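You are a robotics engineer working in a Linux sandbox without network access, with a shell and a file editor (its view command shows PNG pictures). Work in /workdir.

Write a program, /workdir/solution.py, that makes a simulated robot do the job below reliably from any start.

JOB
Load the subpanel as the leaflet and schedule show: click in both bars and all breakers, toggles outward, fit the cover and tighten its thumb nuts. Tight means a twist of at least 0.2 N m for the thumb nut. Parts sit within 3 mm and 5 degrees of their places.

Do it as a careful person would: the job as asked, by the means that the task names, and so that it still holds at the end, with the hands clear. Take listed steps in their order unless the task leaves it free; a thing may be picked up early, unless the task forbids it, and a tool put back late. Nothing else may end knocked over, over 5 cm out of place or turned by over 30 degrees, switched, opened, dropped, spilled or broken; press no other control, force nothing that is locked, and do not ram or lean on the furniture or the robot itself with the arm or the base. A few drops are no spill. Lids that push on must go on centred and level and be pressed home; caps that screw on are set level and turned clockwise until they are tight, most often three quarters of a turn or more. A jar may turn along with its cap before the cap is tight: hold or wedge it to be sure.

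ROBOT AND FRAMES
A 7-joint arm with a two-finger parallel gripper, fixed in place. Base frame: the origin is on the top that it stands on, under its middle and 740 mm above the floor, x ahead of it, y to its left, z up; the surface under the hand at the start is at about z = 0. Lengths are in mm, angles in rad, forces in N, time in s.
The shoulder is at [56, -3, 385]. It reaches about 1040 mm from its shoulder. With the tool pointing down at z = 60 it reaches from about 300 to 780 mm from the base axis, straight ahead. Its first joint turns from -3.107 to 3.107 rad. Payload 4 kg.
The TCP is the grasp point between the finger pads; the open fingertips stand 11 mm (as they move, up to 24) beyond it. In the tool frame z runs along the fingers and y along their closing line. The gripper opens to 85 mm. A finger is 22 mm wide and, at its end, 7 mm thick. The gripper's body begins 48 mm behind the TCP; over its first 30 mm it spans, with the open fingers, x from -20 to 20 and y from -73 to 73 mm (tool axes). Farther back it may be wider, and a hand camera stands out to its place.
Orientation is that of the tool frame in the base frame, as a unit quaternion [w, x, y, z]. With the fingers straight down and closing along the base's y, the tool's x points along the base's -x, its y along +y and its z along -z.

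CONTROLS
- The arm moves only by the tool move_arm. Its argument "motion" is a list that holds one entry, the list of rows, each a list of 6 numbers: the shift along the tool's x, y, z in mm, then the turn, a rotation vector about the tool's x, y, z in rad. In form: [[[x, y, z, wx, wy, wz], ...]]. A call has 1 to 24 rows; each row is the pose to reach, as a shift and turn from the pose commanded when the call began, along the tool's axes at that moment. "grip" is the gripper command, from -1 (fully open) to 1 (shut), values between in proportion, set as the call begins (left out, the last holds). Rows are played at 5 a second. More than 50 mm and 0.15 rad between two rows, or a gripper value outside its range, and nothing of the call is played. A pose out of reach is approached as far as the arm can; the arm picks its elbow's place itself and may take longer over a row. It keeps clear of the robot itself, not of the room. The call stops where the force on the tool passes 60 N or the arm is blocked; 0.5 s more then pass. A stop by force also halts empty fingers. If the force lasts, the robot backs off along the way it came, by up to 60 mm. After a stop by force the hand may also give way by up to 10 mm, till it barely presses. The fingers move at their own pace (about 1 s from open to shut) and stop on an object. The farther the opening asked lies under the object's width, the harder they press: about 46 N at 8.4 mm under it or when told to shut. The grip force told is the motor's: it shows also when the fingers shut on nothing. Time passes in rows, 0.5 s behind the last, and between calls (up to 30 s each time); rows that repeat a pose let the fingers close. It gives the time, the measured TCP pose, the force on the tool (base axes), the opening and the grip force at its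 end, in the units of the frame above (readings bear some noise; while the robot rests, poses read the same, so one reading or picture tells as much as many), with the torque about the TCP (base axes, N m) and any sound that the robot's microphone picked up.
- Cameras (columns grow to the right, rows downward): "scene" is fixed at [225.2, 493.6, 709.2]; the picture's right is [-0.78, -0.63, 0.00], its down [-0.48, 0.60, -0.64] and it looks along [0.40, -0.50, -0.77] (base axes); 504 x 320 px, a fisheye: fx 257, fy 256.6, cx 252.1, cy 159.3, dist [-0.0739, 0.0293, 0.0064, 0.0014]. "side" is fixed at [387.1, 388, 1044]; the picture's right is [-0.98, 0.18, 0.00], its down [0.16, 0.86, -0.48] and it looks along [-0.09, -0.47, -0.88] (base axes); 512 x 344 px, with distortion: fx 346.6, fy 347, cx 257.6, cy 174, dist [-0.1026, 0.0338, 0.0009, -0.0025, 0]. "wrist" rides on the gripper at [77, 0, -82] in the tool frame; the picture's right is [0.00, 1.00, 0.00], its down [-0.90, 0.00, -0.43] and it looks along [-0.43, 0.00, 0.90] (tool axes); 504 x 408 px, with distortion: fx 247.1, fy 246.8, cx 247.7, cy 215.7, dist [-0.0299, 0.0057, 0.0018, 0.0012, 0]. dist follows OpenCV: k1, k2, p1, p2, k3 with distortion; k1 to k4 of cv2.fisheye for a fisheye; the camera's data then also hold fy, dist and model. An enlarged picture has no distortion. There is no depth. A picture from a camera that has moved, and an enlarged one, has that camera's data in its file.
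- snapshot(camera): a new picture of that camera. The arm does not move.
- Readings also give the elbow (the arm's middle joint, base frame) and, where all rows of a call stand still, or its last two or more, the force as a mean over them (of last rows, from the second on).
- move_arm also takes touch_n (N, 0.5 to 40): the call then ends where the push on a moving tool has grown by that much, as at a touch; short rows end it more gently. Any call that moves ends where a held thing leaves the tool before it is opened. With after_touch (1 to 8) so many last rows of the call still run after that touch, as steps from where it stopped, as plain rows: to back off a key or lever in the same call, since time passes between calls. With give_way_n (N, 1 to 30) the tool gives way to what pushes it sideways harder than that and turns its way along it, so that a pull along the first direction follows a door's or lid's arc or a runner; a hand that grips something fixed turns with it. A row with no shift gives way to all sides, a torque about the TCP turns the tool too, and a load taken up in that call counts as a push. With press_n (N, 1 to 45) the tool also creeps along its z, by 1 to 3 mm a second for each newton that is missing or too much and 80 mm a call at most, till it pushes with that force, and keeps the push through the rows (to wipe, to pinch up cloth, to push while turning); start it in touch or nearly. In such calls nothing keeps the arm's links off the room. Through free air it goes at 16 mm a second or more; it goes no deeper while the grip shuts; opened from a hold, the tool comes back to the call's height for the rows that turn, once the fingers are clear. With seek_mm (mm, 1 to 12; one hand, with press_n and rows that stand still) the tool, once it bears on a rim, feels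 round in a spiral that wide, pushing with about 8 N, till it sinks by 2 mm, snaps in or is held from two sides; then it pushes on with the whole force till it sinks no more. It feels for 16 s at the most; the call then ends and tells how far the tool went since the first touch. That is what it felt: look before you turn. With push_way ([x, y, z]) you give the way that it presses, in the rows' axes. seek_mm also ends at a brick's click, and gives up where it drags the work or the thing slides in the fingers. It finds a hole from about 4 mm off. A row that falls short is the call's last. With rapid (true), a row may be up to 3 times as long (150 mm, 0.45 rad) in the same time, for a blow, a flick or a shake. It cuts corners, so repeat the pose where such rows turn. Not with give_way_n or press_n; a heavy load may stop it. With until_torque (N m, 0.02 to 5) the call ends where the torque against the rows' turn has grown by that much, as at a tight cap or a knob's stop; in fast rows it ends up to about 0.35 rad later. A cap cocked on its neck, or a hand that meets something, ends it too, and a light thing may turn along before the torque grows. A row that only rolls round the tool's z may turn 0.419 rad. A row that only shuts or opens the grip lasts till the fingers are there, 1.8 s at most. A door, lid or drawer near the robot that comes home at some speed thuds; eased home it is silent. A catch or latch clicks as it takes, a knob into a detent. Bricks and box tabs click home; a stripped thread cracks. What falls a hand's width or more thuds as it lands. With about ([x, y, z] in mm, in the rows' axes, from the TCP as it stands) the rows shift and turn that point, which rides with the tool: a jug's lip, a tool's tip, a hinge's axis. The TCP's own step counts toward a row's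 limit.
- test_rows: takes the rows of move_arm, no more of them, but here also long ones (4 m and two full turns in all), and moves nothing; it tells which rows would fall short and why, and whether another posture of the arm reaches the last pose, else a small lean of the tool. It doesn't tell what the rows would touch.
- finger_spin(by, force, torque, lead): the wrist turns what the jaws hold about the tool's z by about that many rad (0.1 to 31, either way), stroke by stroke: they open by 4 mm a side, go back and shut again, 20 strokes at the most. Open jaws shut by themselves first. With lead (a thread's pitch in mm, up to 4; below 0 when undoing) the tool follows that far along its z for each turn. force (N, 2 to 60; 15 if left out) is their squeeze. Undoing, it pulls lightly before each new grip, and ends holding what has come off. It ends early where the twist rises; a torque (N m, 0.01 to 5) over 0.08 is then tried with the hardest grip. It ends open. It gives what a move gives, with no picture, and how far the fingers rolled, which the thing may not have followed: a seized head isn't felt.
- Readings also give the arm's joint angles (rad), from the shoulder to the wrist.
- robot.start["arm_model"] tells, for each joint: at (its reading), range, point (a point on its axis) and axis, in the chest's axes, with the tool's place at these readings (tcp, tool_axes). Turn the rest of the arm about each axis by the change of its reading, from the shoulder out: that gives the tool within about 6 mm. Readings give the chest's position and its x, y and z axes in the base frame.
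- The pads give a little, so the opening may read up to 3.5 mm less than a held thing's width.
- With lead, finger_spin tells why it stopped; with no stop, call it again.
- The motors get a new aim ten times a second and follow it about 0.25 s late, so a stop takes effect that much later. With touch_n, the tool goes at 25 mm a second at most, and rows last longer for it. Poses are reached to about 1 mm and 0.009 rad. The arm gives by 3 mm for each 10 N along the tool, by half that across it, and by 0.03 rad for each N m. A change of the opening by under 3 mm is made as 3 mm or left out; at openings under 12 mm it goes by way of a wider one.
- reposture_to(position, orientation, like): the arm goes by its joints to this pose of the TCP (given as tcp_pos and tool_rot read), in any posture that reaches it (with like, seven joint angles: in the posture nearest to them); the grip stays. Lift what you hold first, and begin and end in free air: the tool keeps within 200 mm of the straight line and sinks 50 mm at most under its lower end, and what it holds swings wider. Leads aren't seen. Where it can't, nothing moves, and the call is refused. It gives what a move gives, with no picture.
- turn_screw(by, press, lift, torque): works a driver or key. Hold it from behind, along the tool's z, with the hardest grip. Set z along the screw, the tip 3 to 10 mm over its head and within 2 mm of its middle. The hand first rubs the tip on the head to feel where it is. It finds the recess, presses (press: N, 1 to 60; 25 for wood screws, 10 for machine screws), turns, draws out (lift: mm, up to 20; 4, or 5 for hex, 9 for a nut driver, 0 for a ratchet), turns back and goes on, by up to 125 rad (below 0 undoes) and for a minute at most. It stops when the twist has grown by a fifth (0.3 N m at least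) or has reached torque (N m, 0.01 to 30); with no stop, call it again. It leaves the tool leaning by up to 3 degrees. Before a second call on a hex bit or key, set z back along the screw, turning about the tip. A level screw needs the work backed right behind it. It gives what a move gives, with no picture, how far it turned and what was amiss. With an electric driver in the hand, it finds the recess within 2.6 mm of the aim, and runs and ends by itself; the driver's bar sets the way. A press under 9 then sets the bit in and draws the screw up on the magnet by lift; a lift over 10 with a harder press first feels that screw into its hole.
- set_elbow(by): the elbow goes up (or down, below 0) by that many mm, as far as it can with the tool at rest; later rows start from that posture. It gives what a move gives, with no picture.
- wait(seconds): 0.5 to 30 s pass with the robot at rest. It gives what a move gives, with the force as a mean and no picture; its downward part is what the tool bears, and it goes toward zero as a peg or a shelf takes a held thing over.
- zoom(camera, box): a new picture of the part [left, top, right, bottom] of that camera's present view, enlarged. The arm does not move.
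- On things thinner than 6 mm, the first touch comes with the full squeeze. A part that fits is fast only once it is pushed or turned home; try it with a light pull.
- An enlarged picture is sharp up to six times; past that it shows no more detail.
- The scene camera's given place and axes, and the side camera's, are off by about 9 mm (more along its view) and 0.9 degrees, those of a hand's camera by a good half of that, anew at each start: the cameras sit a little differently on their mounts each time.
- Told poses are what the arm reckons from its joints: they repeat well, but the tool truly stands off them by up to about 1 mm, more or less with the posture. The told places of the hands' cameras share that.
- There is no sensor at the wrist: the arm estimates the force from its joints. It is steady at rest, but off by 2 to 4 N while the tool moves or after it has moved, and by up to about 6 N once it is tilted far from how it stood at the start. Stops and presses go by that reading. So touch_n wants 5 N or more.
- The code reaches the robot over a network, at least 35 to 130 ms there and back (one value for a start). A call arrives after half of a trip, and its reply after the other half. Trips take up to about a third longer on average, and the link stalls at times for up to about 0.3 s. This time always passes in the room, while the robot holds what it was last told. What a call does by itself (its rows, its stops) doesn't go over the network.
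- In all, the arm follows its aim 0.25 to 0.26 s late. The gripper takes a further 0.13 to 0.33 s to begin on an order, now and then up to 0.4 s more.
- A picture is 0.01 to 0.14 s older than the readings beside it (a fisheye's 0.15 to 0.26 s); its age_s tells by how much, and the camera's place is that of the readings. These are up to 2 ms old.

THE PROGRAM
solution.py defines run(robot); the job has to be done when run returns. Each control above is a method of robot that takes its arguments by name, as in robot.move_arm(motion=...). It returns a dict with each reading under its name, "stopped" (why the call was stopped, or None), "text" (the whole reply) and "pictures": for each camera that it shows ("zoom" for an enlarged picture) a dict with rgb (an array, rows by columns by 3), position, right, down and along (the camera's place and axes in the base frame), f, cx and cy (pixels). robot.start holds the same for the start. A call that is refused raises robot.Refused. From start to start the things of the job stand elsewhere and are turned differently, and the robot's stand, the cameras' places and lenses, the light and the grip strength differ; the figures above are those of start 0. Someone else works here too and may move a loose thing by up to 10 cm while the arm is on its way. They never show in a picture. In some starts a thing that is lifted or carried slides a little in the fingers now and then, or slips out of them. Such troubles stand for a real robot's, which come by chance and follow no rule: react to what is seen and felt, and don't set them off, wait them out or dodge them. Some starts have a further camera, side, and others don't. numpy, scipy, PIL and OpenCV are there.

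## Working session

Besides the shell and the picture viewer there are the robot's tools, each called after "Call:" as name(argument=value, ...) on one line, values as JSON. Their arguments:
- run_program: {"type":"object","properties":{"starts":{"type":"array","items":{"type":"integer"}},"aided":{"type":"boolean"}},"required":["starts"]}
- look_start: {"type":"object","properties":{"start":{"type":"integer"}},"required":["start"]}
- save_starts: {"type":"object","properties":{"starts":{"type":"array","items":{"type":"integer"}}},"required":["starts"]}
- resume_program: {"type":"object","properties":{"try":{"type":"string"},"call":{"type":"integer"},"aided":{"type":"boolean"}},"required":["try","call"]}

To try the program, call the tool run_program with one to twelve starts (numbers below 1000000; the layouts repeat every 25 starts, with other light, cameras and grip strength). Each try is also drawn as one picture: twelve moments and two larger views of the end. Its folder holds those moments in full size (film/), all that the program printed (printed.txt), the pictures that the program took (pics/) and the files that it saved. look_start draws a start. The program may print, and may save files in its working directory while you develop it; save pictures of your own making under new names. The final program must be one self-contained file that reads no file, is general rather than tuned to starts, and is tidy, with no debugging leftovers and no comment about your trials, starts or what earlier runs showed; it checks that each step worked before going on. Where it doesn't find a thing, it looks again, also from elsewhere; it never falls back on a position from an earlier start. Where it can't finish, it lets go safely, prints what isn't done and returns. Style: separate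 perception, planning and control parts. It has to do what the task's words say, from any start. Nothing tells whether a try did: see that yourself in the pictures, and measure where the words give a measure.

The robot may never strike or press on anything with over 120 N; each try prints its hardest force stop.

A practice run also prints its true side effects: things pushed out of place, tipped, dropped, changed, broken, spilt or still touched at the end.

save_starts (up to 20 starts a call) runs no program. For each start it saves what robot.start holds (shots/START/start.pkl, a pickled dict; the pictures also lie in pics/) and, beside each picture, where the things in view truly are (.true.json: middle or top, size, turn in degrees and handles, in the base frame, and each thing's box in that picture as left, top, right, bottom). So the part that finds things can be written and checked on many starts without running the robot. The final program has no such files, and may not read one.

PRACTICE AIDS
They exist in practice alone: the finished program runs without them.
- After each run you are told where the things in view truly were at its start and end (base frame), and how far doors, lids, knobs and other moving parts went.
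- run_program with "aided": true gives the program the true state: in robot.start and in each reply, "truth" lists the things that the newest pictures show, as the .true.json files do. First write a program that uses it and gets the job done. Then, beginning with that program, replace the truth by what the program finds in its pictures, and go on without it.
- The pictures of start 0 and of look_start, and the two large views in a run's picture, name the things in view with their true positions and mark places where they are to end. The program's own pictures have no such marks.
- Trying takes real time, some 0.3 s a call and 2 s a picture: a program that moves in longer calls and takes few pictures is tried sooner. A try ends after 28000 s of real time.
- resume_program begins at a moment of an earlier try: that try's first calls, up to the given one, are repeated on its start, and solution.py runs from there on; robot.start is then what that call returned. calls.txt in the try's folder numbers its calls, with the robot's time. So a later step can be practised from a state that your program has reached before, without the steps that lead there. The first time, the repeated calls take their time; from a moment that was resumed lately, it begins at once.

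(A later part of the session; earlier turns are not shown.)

View /workdir/tmp/m.png

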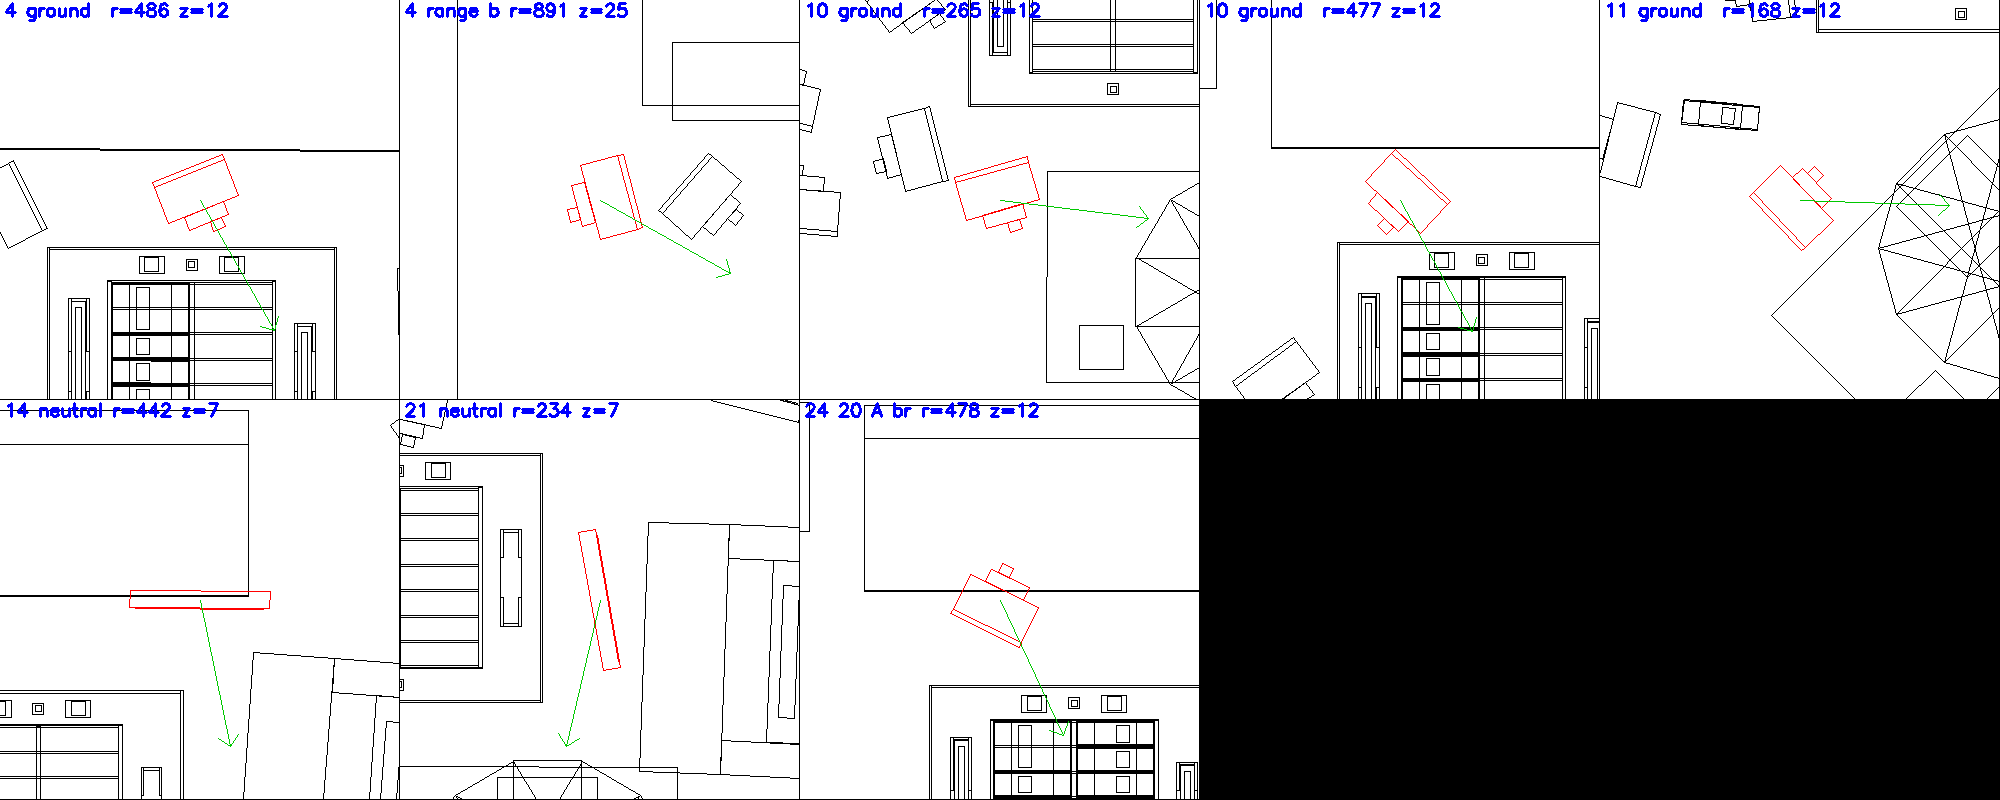

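```bash
cd /workdir; wc -l src/*.py; cat src/a_geometry.py src/b_things.py
```

```text
  204 src/a_geometry.py
  318 src/b_things.py
  241 src/c_vision.py
  358 src/d_search.py
  293 src/e_plan.py
  135 src/f_control.py
  393 src/g_job.py
 1942 total
"""Loads the subpanel: both bars, twelve breakers, the cover and its two thumb nuts.

The file has five parts: geometry, the job's things, perception, planning and control.
Lengths are in mm. A pose is a 4 x 4 matrix in the base frame unless said otherwise.
"""
import itertools
from contextlib import suppress
from dataclasses import dataclass, field, replace
from functools import lru_cache

import cv2
import numpy as np
from scipy.sparse.csgraph import dijkstra
from scipy.spatial.transform import Rotation

# ======================================================================================
# Geometry
# ======================================================================================

X, Y, Z = np.eye(3)
SAME = np.eye(4)


def unit(v):
    v = np.asarray(v, float)
    return v / (np.linalg.norm(v, axis=-1, keepdims=True) + 1e-12)


def shift(*offset):
    pose = np.eye(4)
    pose[:3, 3] = np.ravel(offset)
    return pose


def twist(rotvec):
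    pose = np.eye(4)
    pose[:3, :3] = cv2.Rodrigues(np.asarray(rotvec, float))[0]
    return pose


def turn(axis, degrees):
    return twist(unit(axis) * np.radians(degrees))


def frame(origin, x_axis, z_axis):
    """The pose with this z axis whose x axis is as near to the given one as can be."""
    z = unit(z_axis)
    x = unit(x_axis - z * np.dot(x_axis, z))
    pose = shift(origin)
    pose[:3, :3] = np.column_stack([x, np.cross(z, x), z])
    return pose


def about(point, motion):
    """The motion carried out about a point instead of the origin."""
    return shift(point) @ motion @ shift(-np.asarray(point))


def inverse(pose):
    return np.linalg.inv(pose)


def apply(pose, points):
    return np.asarray(points, float) @ pose[:3, :3].T + pose[:3, 3]


def rotvec(pose):
    return Rotation.from_matrix(pose[..., :3, :3]).as_rotvec()


def difference(a, b):
    """Distance (mm) and angle (degrees) between two poses."""
    return np.linalg.norm(a[:3, 3] - b[:3, 3]), np.degrees(np.linalg.norm(rotvec(inverse(a) @ b)))


def blend(a, b, share):
    pose = a @ twist(share * rotvec(inverse(a) @ b))
    pose[:3, 3] = a[:3, 3] + share * (b[:3, 3] - a[:3, 3])
    return pose


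def heading(degrees):
    return np.array([np.cos(np.radians(degrees)), np.sin(np.radians(degrees)), 0.0])


def bearing(v):
    return np.degrees(np.arctan2(v[1], v[0]))


CUBE = np.array(list(itertools.product((-1.0, 1.0), repeat=3)))


class Boxes:
    """A solid made of boxes, each with its middle, half sizes and axes."""

    def __init__(self, middle=(), half=(), axes=None):
        self.middle = np.reshape(middle, (-1, 3)).astype(float)
        self.half = np.reshape(half, (-1, 3)).astype(float)
        self.axes = np.tile(np.eye(3), (len(self), 1, 1)) if axes is None else axes

    def __len__(self):
        return len(self.middle)

    def __getitem__(self, which):
        return Boxes(self.middle[which], self.half[which], self.axes[which].reshape(-1, 3, 3))

    def __add__(self, other):
        return Boxes(np.vstack([self.middle, other.middle]), np.vstack([self.half, other.half]),
                     np.vstack([self.axes, other.axes]))

    def at(self, pose):
        return Boxes(apply(pose, self.middle), self.half, pose[:3, :3] @ self.axes)

    def grown(self, margin):
        return Boxes(self.middle, self.half + margin, self.axes)

    def corners(self):
        offsets = (CUBE * self.half[:, None]) @ self.axes.transpose(0, 2, 1)
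        return (self.middle[:, None] + offsets).reshape(-1, 3)

    def faces(self, share):
        """Nine points on the middle part of each face, and the face's normal at each."""
        spots = np.array([np.roll([side, a, b], axis) for axis in range(3) for side in (-1, 1)
                          for a in (-share, 0, share) for b in (-share, 0, share)])
        normals = np.trunc(spots) @ self.axes.transpose(0, 2, 1)
        points = self.middle[:, None] + (spots * self.half[:, None]) @ self.axes.transpose(0, 2, 1) + 0.2 * normals
        return points.reshape(-1, 3), normals.reshape(-1, 3)

    def local(self, points):
        """Points (p, 3) in each box's own frame: (boxes, 3, p)."""
        return self.axes.transpose(0, 2, 1) @ (points.T - self.middle[..., None])

    def distance(self, points):
        """Distance of each point from each box: (boxes, p)."""
        return np.linalg.norm(np.maximum(abs(self.local(points)) - self.half[..., None], 0), axis=1)

    def pierced(self, starts, ends):
        """How far along each line it last leaves the solid, as a share of the line; 0 if it misses."""
        start = self.local(starts)
        way = self.local(ends) - start + 1e-9
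        centre, spread = -start / way, self.half[..., None] / abs(way)
        enter, leave = (centre - spread).max(1), (centre + spread).min(1)
        return np.where((enter < leave) & (enter < 1), leave, 0).max(0, initial=0)

    def hide(self, points, eye):
        """Tells for each point whether the solid lies between it and the eye."""
        return self.pierced(points, eye[None]) > 0

    def top(self, points):
        """How high the solid reaches above each point."""
        return 2000 * self.pierced(points, points + 2000 * Z)

    def gaps(self, poses, other, enough=30.0):
        """Gap of this solid at each pose to another solid, up to `enough`; below 0 they overlap."""
        poses = np.reshape(poses, (-1, 4, 4))
        result = np.full(len(poses), float(enough))
        middle = self.middle @ poses[:, :3, :3].transpose(0, 2, 1) + poses[:, None, :3, 3]
        reach = np.linalg.norm(self.half, axis=1) + enough
        low, high = (middle - reach[:, None]).min((0, 1)), (middle + reach[:, None]).max((0, 1))
        extent = (abs(other.axes) @ other.half[:, :, None])[..., 0]
        other = other[((other.middle + extent > low) & (other.middle - extent < high)).all(1)]
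        if not len(other):
            return result
        near = other.distance(middle.reshape(-1, 3)).reshape(len(other), len(poses), -1) < reach
        j, n, i = np.nonzero(near)
        back = other.axes[j].transpose(0, 2, 1)
        offset = (back @ (middle[n, i] - other.middle[j])[..., None])[..., 0]
        axes = back @ poses[n, :3, :3] @ self.axes[i]
        np.minimum.at(result, n, separation(offset, axes, self.half[i], other.half[j], enough))
        return result


def separation(offset, axes, half, fixed_half, enough):
    """Separating-axis gap of pairs of boxes; the first is given in the frame of the second."""
    size = abs(axes)
    gap = np.maximum(
        (abs(offset) - fixed_half - np.einsum('nij,nj->ni', size, half)).max(1),
        (abs(np.einsum('nij,ni->nj', axes, offset)) - half - np.einsum('nij,ni->nj', size, fixed_half)).max(1))
    close = gap < enough
    t, r, s, a, b = offset[close, :, None], axes[close], size[close], fixed_half[close, :, None], half[close, None]
    p, q = [1, 2, 0], [2, 0, 1]
    crossed = (abs(t[:, q] * r[:, p] - t[:, p] * r[:, q]) - a[:, p] * s[:, q] - a[:, q] * s[:, p]
               - b[:, :, p] * s[:, :, q] - b[:, :, q] * s[:, :, p])
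    sine = np.sqrt(np.maximum(1 - r * r, 1e-9))
    gap[close] = np.maximum(gap[close], np.where(sine > 0.05, crossed / sine, -np.inf).max((1, 2)))
    return gap


def box(x, y, z):
    """One box from its three spans; a single number stands for a span about zero."""
    spans = np.array([(-s, s) if np.isscalar(s) else s for s in (x, y, z)], float)
    return Boxes(spans.mean(1), abs(spans[:, 1] - spans[:, 0]) / 2)


def solid(*parts):
    return sum(parts, Boxes())


def mirrored(boxes, axis):
    """The solid together with its mirror image across the plane normal to an axis."""
    flip = np.diag(1 - 2 * axis)
    return boxes + Boxes(boxes.middle @ flip, boxes.half, flip @ boxes.axes @ flip)


# ======================================================================================
# The robot's and the job's things
# ======================================================================================

FULL_OPENING = 85.0
CAMERA_ON_TOOL = frame([76.9, 0, -81.4], Y, np.array([-0.4303, 0, 0.9027]))


def fingertip(opening):
    """How far the fingertips stand beyond the TCP: they swing forward as they close."""
    return np.sqrt(57.5 ** 2 - (opening / 2 - 5.5) ** 2) - 33.2


def link(a, b, half_width, half_thickness):
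    """A finger link between two (y, z) points of the tool frame."""
    a, b = np.array([0, *a]), np.array([0, *b])
    return box(half_width, half_thickness, np.linalg.norm(b - a) / 2).at(frame((a + b) / 2, X, b - a))


@lru_cache(maxsize=None)
def fingers(opening):
    pad, tip = opening / 2, fingertip(opening)
    swing = np.arccos((pad - 5.5) / 57.5) - 0.98
    knuckle = (30.6 + 31.8 * np.cos(swing), 31.8 * np.sin(swing) - 83.3)
    return mirrored(solid(
        box(11, (pad, pad + 7.5), (tip - 15, tip)),
        box(11, (pad, pad + 13), (tip - 38, tip - 15)),
        box(14, (pad + 1, pad + 15), (tip - 52, tip - 37)),
        link((pad + 8, tip - 42), (pad + 30, tip - 51), 14, 7),
        link((13, -78), (pad + 8, tip - 44), 20, 6),
        link((pad + 26, tip - 51), knuckle, 14, 7),
        box(14, (25, knuckle[0] + 7), (-95, knuckle[1] + 5))), Y)


@lru_cache(maxsize=None)
def hand(opening):
    """Fingers, palm, camera and wrist in the tool frame."""
    return fingers(opening) + solid(box(30, 38, (-90, -64)), box(39, 39, (-150, -90)), box(42, 42, (-350, -150)),
                                    box((35, 102), 26, (-135, -70)), box((35, 85), 46, (-185, -145)))


class Shape:
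    """A solid with points along the edges that a camera can see on it: those of its boxes, and
    rings (middle, radius, normal). `warm` is the part that is copper or yellow; the rest is grey."""

    def __init__(self, body, step, bevel=0.0, rings=(), drawn=None, warm=Boxes()):
        self.body, self.warm = body, warm
        self.drawn = body if drawn is None else drawn
        corners = body.corners()
        self.low, self.high = corners.min(0), corners.max(0)
        self.middle, self.radius = (self.low + self.high) / 2, np.linalg.norm(self.high - self.low) / 2
        rows = [self.box_edges(step, bevel)] + [self.ring_edge(step, *ring) for ring in rings]
        self.sharp, self.points, pieces, self.discs = (np.vstack(column) for column in zip(*rows))
        self.tangents, self.lengths = unit(pieces), np.linalg.norm(pieces, axis=1)
        self.outline = ~self.discs.any(1)       # `discs` holds radius times normal for the small rings

    def box_edges(self, step, bevel):
        rows = []
        for middle, half, axes in zip(self.drawn.middle, self.drawn.half, self.drawn.axes):
            for along, s, t in itertools.product(range(3), (-1, 1), (-1, 1)):
                count = int(2 * (half[along] - 1) / step + 0.6)
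                u, v = s * axes[:, along - 1], t * axes[:, along - 2]
                for k in range(count):
                    run = (half[along] - 1) * ((2 * k + 1) / count - 1)
                    rows.append([middle + run * axes[:, along] + half[along - 1] * u + half[along - 2] * v,
                                 axes[:, along] * 2 * half[along] / count, u, v])
        point, piece, u, v = np.reshape(rows, (-1, 4, 3)).transpose(1, 0, 2)
        filled = sum((self.drawn.distance(point + 0.2 * (s * u + t * v)) == 0).any(0).astype(int)
                     for s, t in itertools.product((-1, 1), (-1, 1)))
        rounded = point - bevel * (u + v) * (filled == 1)[:, None]
        keep = filled % 2 == 1
        return point[keep], rounded[keep], piece[keep], 0 * point[keep]

    @staticmethod
    def ring_edge(step, middle, radius, normal=Z):
        pose = frame(middle, Y, normal)
        angles = np.linspace(0, 360, max(6, int(2 * np.pi * radius / step)), endpoint=False)
        points = apply(pose, [radius * heading(angle) for angle in angles])
        pieces = np.cross(normal, points - middle) * 2 * np.pi / len(angles)
        return points, points, pieces, np.tile(normal * radius * (radius < 5), (len(angles), 1))


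# The panel's frame: x to the right, y to the back where the lugs are, origin under its middle.
PITCH, COLUMN, SLOT_FLOOR = 25.4, 41.5, 14.0
BAR_COLUMN, BAR_FLOOR = 113.0, 38.0
STUD, STUD_TOP, COVER_SEAT = 107.0, 84.0, 66.0
THREAD = 6.1        # so many turns, of 1 mm each, take a thumb nut home


def bar_holder(x, half_length):
    lips = mirrored(mirrored(box((7.7, 10.2), (20, half_length + 3.1), (BAR_FLOOR, 41.7)), X)
                    + box(7.7, (half_length + 0.7, half_length + 3.1), (BAR_FLOOR, 41.7)), Y)
    return (box(10.2, half_length + 3.1, (4, BAR_FLOOR)) + lips).at(shift(x, 0, 0))


def panel_shape():
    walls = mirrored(box((142.3, 144.8), 124.8, (4, 65.6)), X) + mirrored(box(142.3, (122.3, 124.8), (4, 65.6)), Y)
    slots = solid(box(84, 91, (4, SLOT_FLOOR)), mirrored(box((80.3, 84), 90, (SLOT_FLOOR, 21.4)), X),
                  *[box(80.3, (k * PITCH - 1, k * PITCH + 1), (SLOT_FLOOR, 18.8)) for k in np.arange(-3.5, 4)])
    bus = box(2.4, 89.5, (SLOT_FLOOR, 25.4))
    body = solid(box(144.8, 124.8, (0, 4)), walls, slots, bus, bar_holder(-BAR_COLUMN, 70),
                 bar_holder(BAR_COLUMN, 45), mirrored(box((27.3, 52.3), (98, 115), (4, 29)), X))
    studs = mirrored(box(5.5, (STUD - 5.5, STUD + 5.5), (4, COVER_SEAT))
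                     + box(3, (STUD - 3, STUD + 3), (COVER_SEAT, STUD_TOP)), Y)
    return Shape(body + studs + mirrored(box((33, 47), (100, 114), (29, 35)), X), step=9, drawn=body, warm=bus)


def cover_shape():
    plate = solid(mirrored(box((64.1, 145), 125, (0, 2)), X), mirrored(box(64.1, (91, 125), (0, 2)), Y),
                  box(19.1, 91, (0, 2)))
    holes = [(np.array([0, side * STUD, 2.0]), 3.9) for side in (-1, 1)]
    return Shape(plate + box(8, 66, (2, 18)), step=8, rings=holes, drawn=plate)


def breaker_shape(poles):
    """Origin under its middle; the toggle sits toward +x, which is to face outward."""
    half = poles * PITCH / 2 - 0.3
    body = solid(box(38, half - 1.4, (0, 5.4)), box(38, half, (5.4, 44)), box(21, half, (44, 58)),
                 box((1.2, 13.9), half - 4.3, (58, 68)))
    return Shape(body, step=4, bevel=0.35)


def bar_shape(length, terminals, copper):
    """Origin under its middle, long along y, the screws on top and the wire holes in the sides."""
    body, rings = box(7, length / 2, (0, 17)), []
    for y in 10.16 * (np.arange(terminals) - (terminals - 1) / 2):
        rings += [(np.array([0, y, 18]), 2.9)] + [(np.array([x, y, 8.5]), 1.9, X) for x in (-7, 7)]
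    return Shape(body + box(3, length / 2 - 6, (17, 18)), step=4, bevel=0.15, rings=rings, drawn=body,
                 warm=body if copper else Boxes())


def nut_shape():
    body = solid(*[box(12.4, 3.4, (0, 14)).at(turn(Z, angle)) for angle in range(0, 180, 30)])
    return Shape(body, step=2.5, drawn=Boxes(), rings=[(14 * Z, 12.7), (0 * Z, 12.7), (14 * Z, 3.2)], warm=body)


def board_shape(width, span, lean, foot, printed):
    """A sheet that leans back from its foot, which is the origin, with printed fields."""
    sheet = box(width / 2, span, (-3, 0)).at(turn(X, 90 - lean))
    return Shape(sheet + foot, step=10, drawn=sheet + printed.at(turn(X, 90 - lean)))


PANEL, COVER, NUT = panel_shape(), cover_shape(), nut_shape()
SINGLE, DOUBLE = breaker_shape(1), breaker_shape(2)
LONG_BAR, SHORT_BAR = bar_shape(140, 13, copper=False), bar_shape(90, 8, copper=True)
LEAFLET = board_shape(420, (8, 308), 30, box(210, (5, 190), (0, 8)), box(200, (102, 189), (0, 0.3)))
STAND = solid(box((-90, 121), (-130, 216), (67, 101)), box(22, 22, (101, 1200)).at(shift(-55, 161, 0)),
              *[box(127, 34, (0, 67)).at(turn(Z, angle)) for angle in range(0, 180, 30)],
              box(50, 50, (101, 440)).at(shift(60, 0, 0)))
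PANEL_HULL = box(144.8, 124.8, (0, 65.6))
# The work keeps within this far of the panel, which stands in the middle of the worktop.
FENCE = mirrored(box((670, 2000), 2000, (0, 1200)), X) + mirrored(box(670, (540, 2000), (0, 1200)), Y)


def resting(shape, tip):
    """The pose in which the shape, tipped over like this, lies on the table above the origin."""
    corners = apply(tip, shape.body.corners())
    middle = (corners.min(0) + corners.max(0)) / 2
    return shift(-middle[0], -middle[1], -corners[:, 2].min()) @ tip


@dataclass(eq=False)
class Grip:
    pose: np.ndarray        # of the tool, in the part's frame
    width: float
    drawback: float = 0.0
    firm: bool = True       # whether the part can be pressed home by it

    def opening(self, in_panel=False):
        """How far the fingers stand open to come to the part and to leave it."""
        return int(min(self.width + (6 if in_panel else 12), FULL_OPENING))


def pinches(closing, width, toward_hand, tip, drawback=0.0, firm=True):
    """The two grips, one for each side of the camera, that put the fingertips' middle at `tip`."""
    return [Grip(frame(tip + fingertip(width) * toward_hand, side * np.cross(closing, toward_hand), -toward_hand),
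                 width, drawback, firm) for side in (1, -1)]


def sine_cosine(degrees):
    return np.sin(np.radians(degrees)), np.cos(np.radians(degrees))


def breaker_grips(shape):
    """By the ends of the raised block, either within its width, to go in beside a neighbour, or
    clear of the table when it lies on its side; or else by the body or a shoulder."""
    half, grips = shape.high[1], pinches(X, 42, Z, 45.7 * Z)
    for side, angle in itertools.product((-1, 1), (8, 15, 22, 30, 37)):
        sin, cos = sine_cosine(angle)
        across = min(0, half - 1.7 - 11 * cos - 12.3 * sin / cos)
        grips += pinches(X, 42, side * sin * Y + cos * Z, side * across * Y + (45.7 + 11 * sin) * Z, 0.5 * sin * cos)
    for side, angle in itertools.product((-1, 1), range(0, 136, 15)):
        sin, cos = sine_cosine(angle)
        across = max(3.5 - half + 11 * abs(cos), half - 25)
        if 15 <= angle <= 105:
            tip = side * across * Y + (45.7 + 11 * sin + 1.3 * max(0, -cos) * (half - across)) * Z
            grips += pinches(X, 42, side * sin * Y + cos * Z, tip, 0.5 * abs(cos))
        grips += pinches(X, 76, side * sin * Y + cos * Z, side * across * Y + 26 * Z, 0.8, False)
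        grips += pinches(Y, 2 * half, side * sin * X + cos * Z, 12 * side * sin * X + (26 + 10 * cos) * Z, 0.8, False)
    for side, end, angle in itertools.product((-1, 1), (-1, 1), range(0, 76, 15)):
        sin, cos = sine_cosine(angle)
        tip = end * (23 + 11 * cos) * X + side * max(3.5 - half + 11 * sin, half - 25) * Y + 22 * Z
        grips += pinches(Z, 44, end * sin * X + side * cos * Y, tip, 1.2, False)
    return grips


def bar_grips(shape):
    """By the sides, which fits into the holder, or by top and bottom."""
    grips, end = [], shape.high[1] - 12
    for angle, along in itertools.product(range(-60, 61, 15), (-end, -16, 0, 16, end)):
        sin, cos = sine_cosine(angle)
        rise, drawback = 11 * abs(sin), 0.6 * sin ** 2 + abs(along) / 40
        grips += pinches(X, 14, sin * Y + cos * Z, (along - 4 * sin) * Y + (4.5 + rise) * Z, drawback, abs(along) < 20)
        for side in (-1, 1):
            tip = (along - 4 * sin) * Y + side * (rise - 4.5) * X + 9 * Z
            grips += pinches(Z, 18, sin * Y + side * cos * X, tip, drawback, False)
    return grips


def tilted_grips(width, height, tilts, yaws):
    """Grips from above across x, the fingertips' lowest corner at this height."""
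    grips = []
    for tilt, yaw in itertools.product(tilts, yaws):
        (sin, cos), spin = sine_cosine(tilt), turn(Z, yaw)
        tip = -4 * sin * Y + (height + 11 * abs(sin)) * Z
        grips += pinches(apply(spin, X), width, apply(spin, sin * Y + cos * Z), apply(spin, tip), 2 * sin ** 2)
    return grips


@dataclass(eq=False)
class Model:
    """A shape of part, with the ways that it can be gripped, lie on the table, and be turned in its place."""
    shape: Shape
    grips: list
    hover: float                # how far over its place it is held to be measured
    yaws: tuple = (0,)
    lying: tuple = (SAME,)      # how it may be found
    fallen: tuple = ()          # how else it may lie after a fall
    parked: tuple = (SAME,)     # how it may be set down

    def rests(self, tips):
        return [resting(self.shape, tip) for tip in tips]


ON_SIDE, ON_END = (turn(X, 90), turn(X, -90)), (turn(Y, 90), turn(Y, -90))
ONE_POLE, TWO_POLE = (Model(shape, breaker_grips(shape), 76, (0,), (SAME, *ON_SIDE), ON_END, (SAME, *ON_SIDE))
                      for shape in (SINGLE, DOUBLE))
LONG, SHORT = (Model(shape, bar_grips(shape), 45, (0, 180), (SAME, turn(Y, 90)), (),
                     (SAME, turn(Y, 90), turn(Y, -90), turn(X, 90), turn(X, -90))) for shape in (LONG_BAR, SHORT_BAR))
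PLATE = Model(COVER, tilted_grips(16, 4.5, range(-40, 41, 10), [0]), 32, (0, 180))
KNOB = Model(NUT, tilted_grips(25, 2.5, range(-40, 41, 10), range(0, 180, 30)), 42, range(0, 360, 30))
BREAKERS, BARS = (ONE_POLE, TWO_POLE), (LONG, SHORT)
MODELS = (PLATE, *BREAKERS, *BARS, KNOB)


@dataclass(eq=False)
class Kind:
    """A kind of part. Breakers differ in how light the body is against the table, and in the
    toggle's shade against the body."""
    name: str
    model: Model
    lightness: float = None
    toggle: tuple = None


DRYER = Kind('dryer breaker', TWO_POLE, -0.55, (0.12, -0.05, 0.3))
RANGE = Kind('range breaker', TWO_POLE, 0.13, (-0.32, 0.97, -0.04))
FIFTEEN = Kind('15 A breaker', ONE_POLE, -0.55, (0.21, -0.49, -0.08))
TWENTY = Kind('20 A breaker', ONE_POLE, 0.13, (-0.45, 0.74, -0.29))
GROUND_FAULT = Kind('ground fault breaker', ONE_POLE, 0.5, (-1.3, 0.0, 0.0))
ARC_FAULT = Kind('arc fault breaker', ONE_POLE, 0.5, (-0.76, -0.14, -0.23))
NEUTRAL_BAR, GROUND_BAR = Kind('neutral bar', LONG), Kind('ground bar', SHORT)
PANEL_COVER, THUMB_NUT = Kind('cover', PLATE), Kind('thumb nut', KNOB)
KINDS = [DRYER, RANGE, FIFTEEN, TWENTY, GROUND_FAULT, ARC_FAULT, NEUTRAL_BAR, GROUND_BAR, PANEL_COVER, THUMB_NUT]


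@dataclass(eq=False)
class Place:
    """Where a part belongs, in the panel's frame."""
    kind: Kind
    pose: np.ndarray
    where: str


def column(name, side, kinds):
    """The places of one column of the schedule, from the lugs to the front, toggles outward."""
    places, edge = [], 3.5 * PITCH
    for number, kind in enumerate(kinds, 1):
        width = PITCH * (2 if kind.model is TWO_POLE else 1)
        pose = shift(side * COLUMN, edge - width / 2, SLOT_FLOOR) @ turn(Z, 90 - 90 * side)
        places.append(Place(kind, pose, f'{name} column, place {number}'))
        edge -= width
    return places


# In the leaflet's order.
PLACES = [Place(NEUTRAL_BAR, shift(-BAR_COLUMN, 0, BAR_FLOOR), 'left holder'),
          Place(GROUND_BAR, shift(BAR_COLUMN, 0, BAR_FLOOR), 'right holder'),
          *column('left', -1, [DRYER, FIFTEEN, GROUND_FAULT, FIFTEEN, FIFTEEN, GROUND_FAULT]),
          *column('right', 1, [TWENTY, ARC_FAULT, TWENTY, RANGE, ARC_FAULT, TWENTY]),
          Place(PANEL_COVER, shift(0, 0, COVER_SEAT), 'on the studs'),
          Place(THUMB_NUT, shift(0, STUD, COVER_SEAT + 2), 'back stud'),
          Place(THUMB_NUT, shift(0, -STUD, COVER_SEAT + 2), 'front stud')]


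def schedule_entry(place):
    """The field that the schedule shows for a breaker, and the label in it."""
    side, (_, along, _) = np.sign(place.pose[0, 3]), place.pose[:3, 3]
    half = 1.083 * place.kind.model.shape.high[1] - 0.4
    entry = box((5 * side, 99 * side), half, (0, 0.3)) + box((55 * side, 89 * side), half - 5, (0.3, 0.6))
    return entry.at(shift(0, 135.5 + 1.083 * along, 0))


SCHEDULE_BOARD = board_shape(220, (15, 315), 25, box(80, (-8, 70), (0, 20)),
                             solid(*(schedule_entry(place) for place in PLACES if place.kind.model in BREAKERS)))
# What shows of the loaded panel through the cover.
LOADED = Shape(solid(*(place.kind.model.shape.body.at(place.pose) for place in PLACES if place.kind.model in BREAKERS)),
               step=5, bevel=0.35, rings=[(np.array([0, side * STUD, STUD_TOP]), 3.0) for side in (-1, 1)])
```

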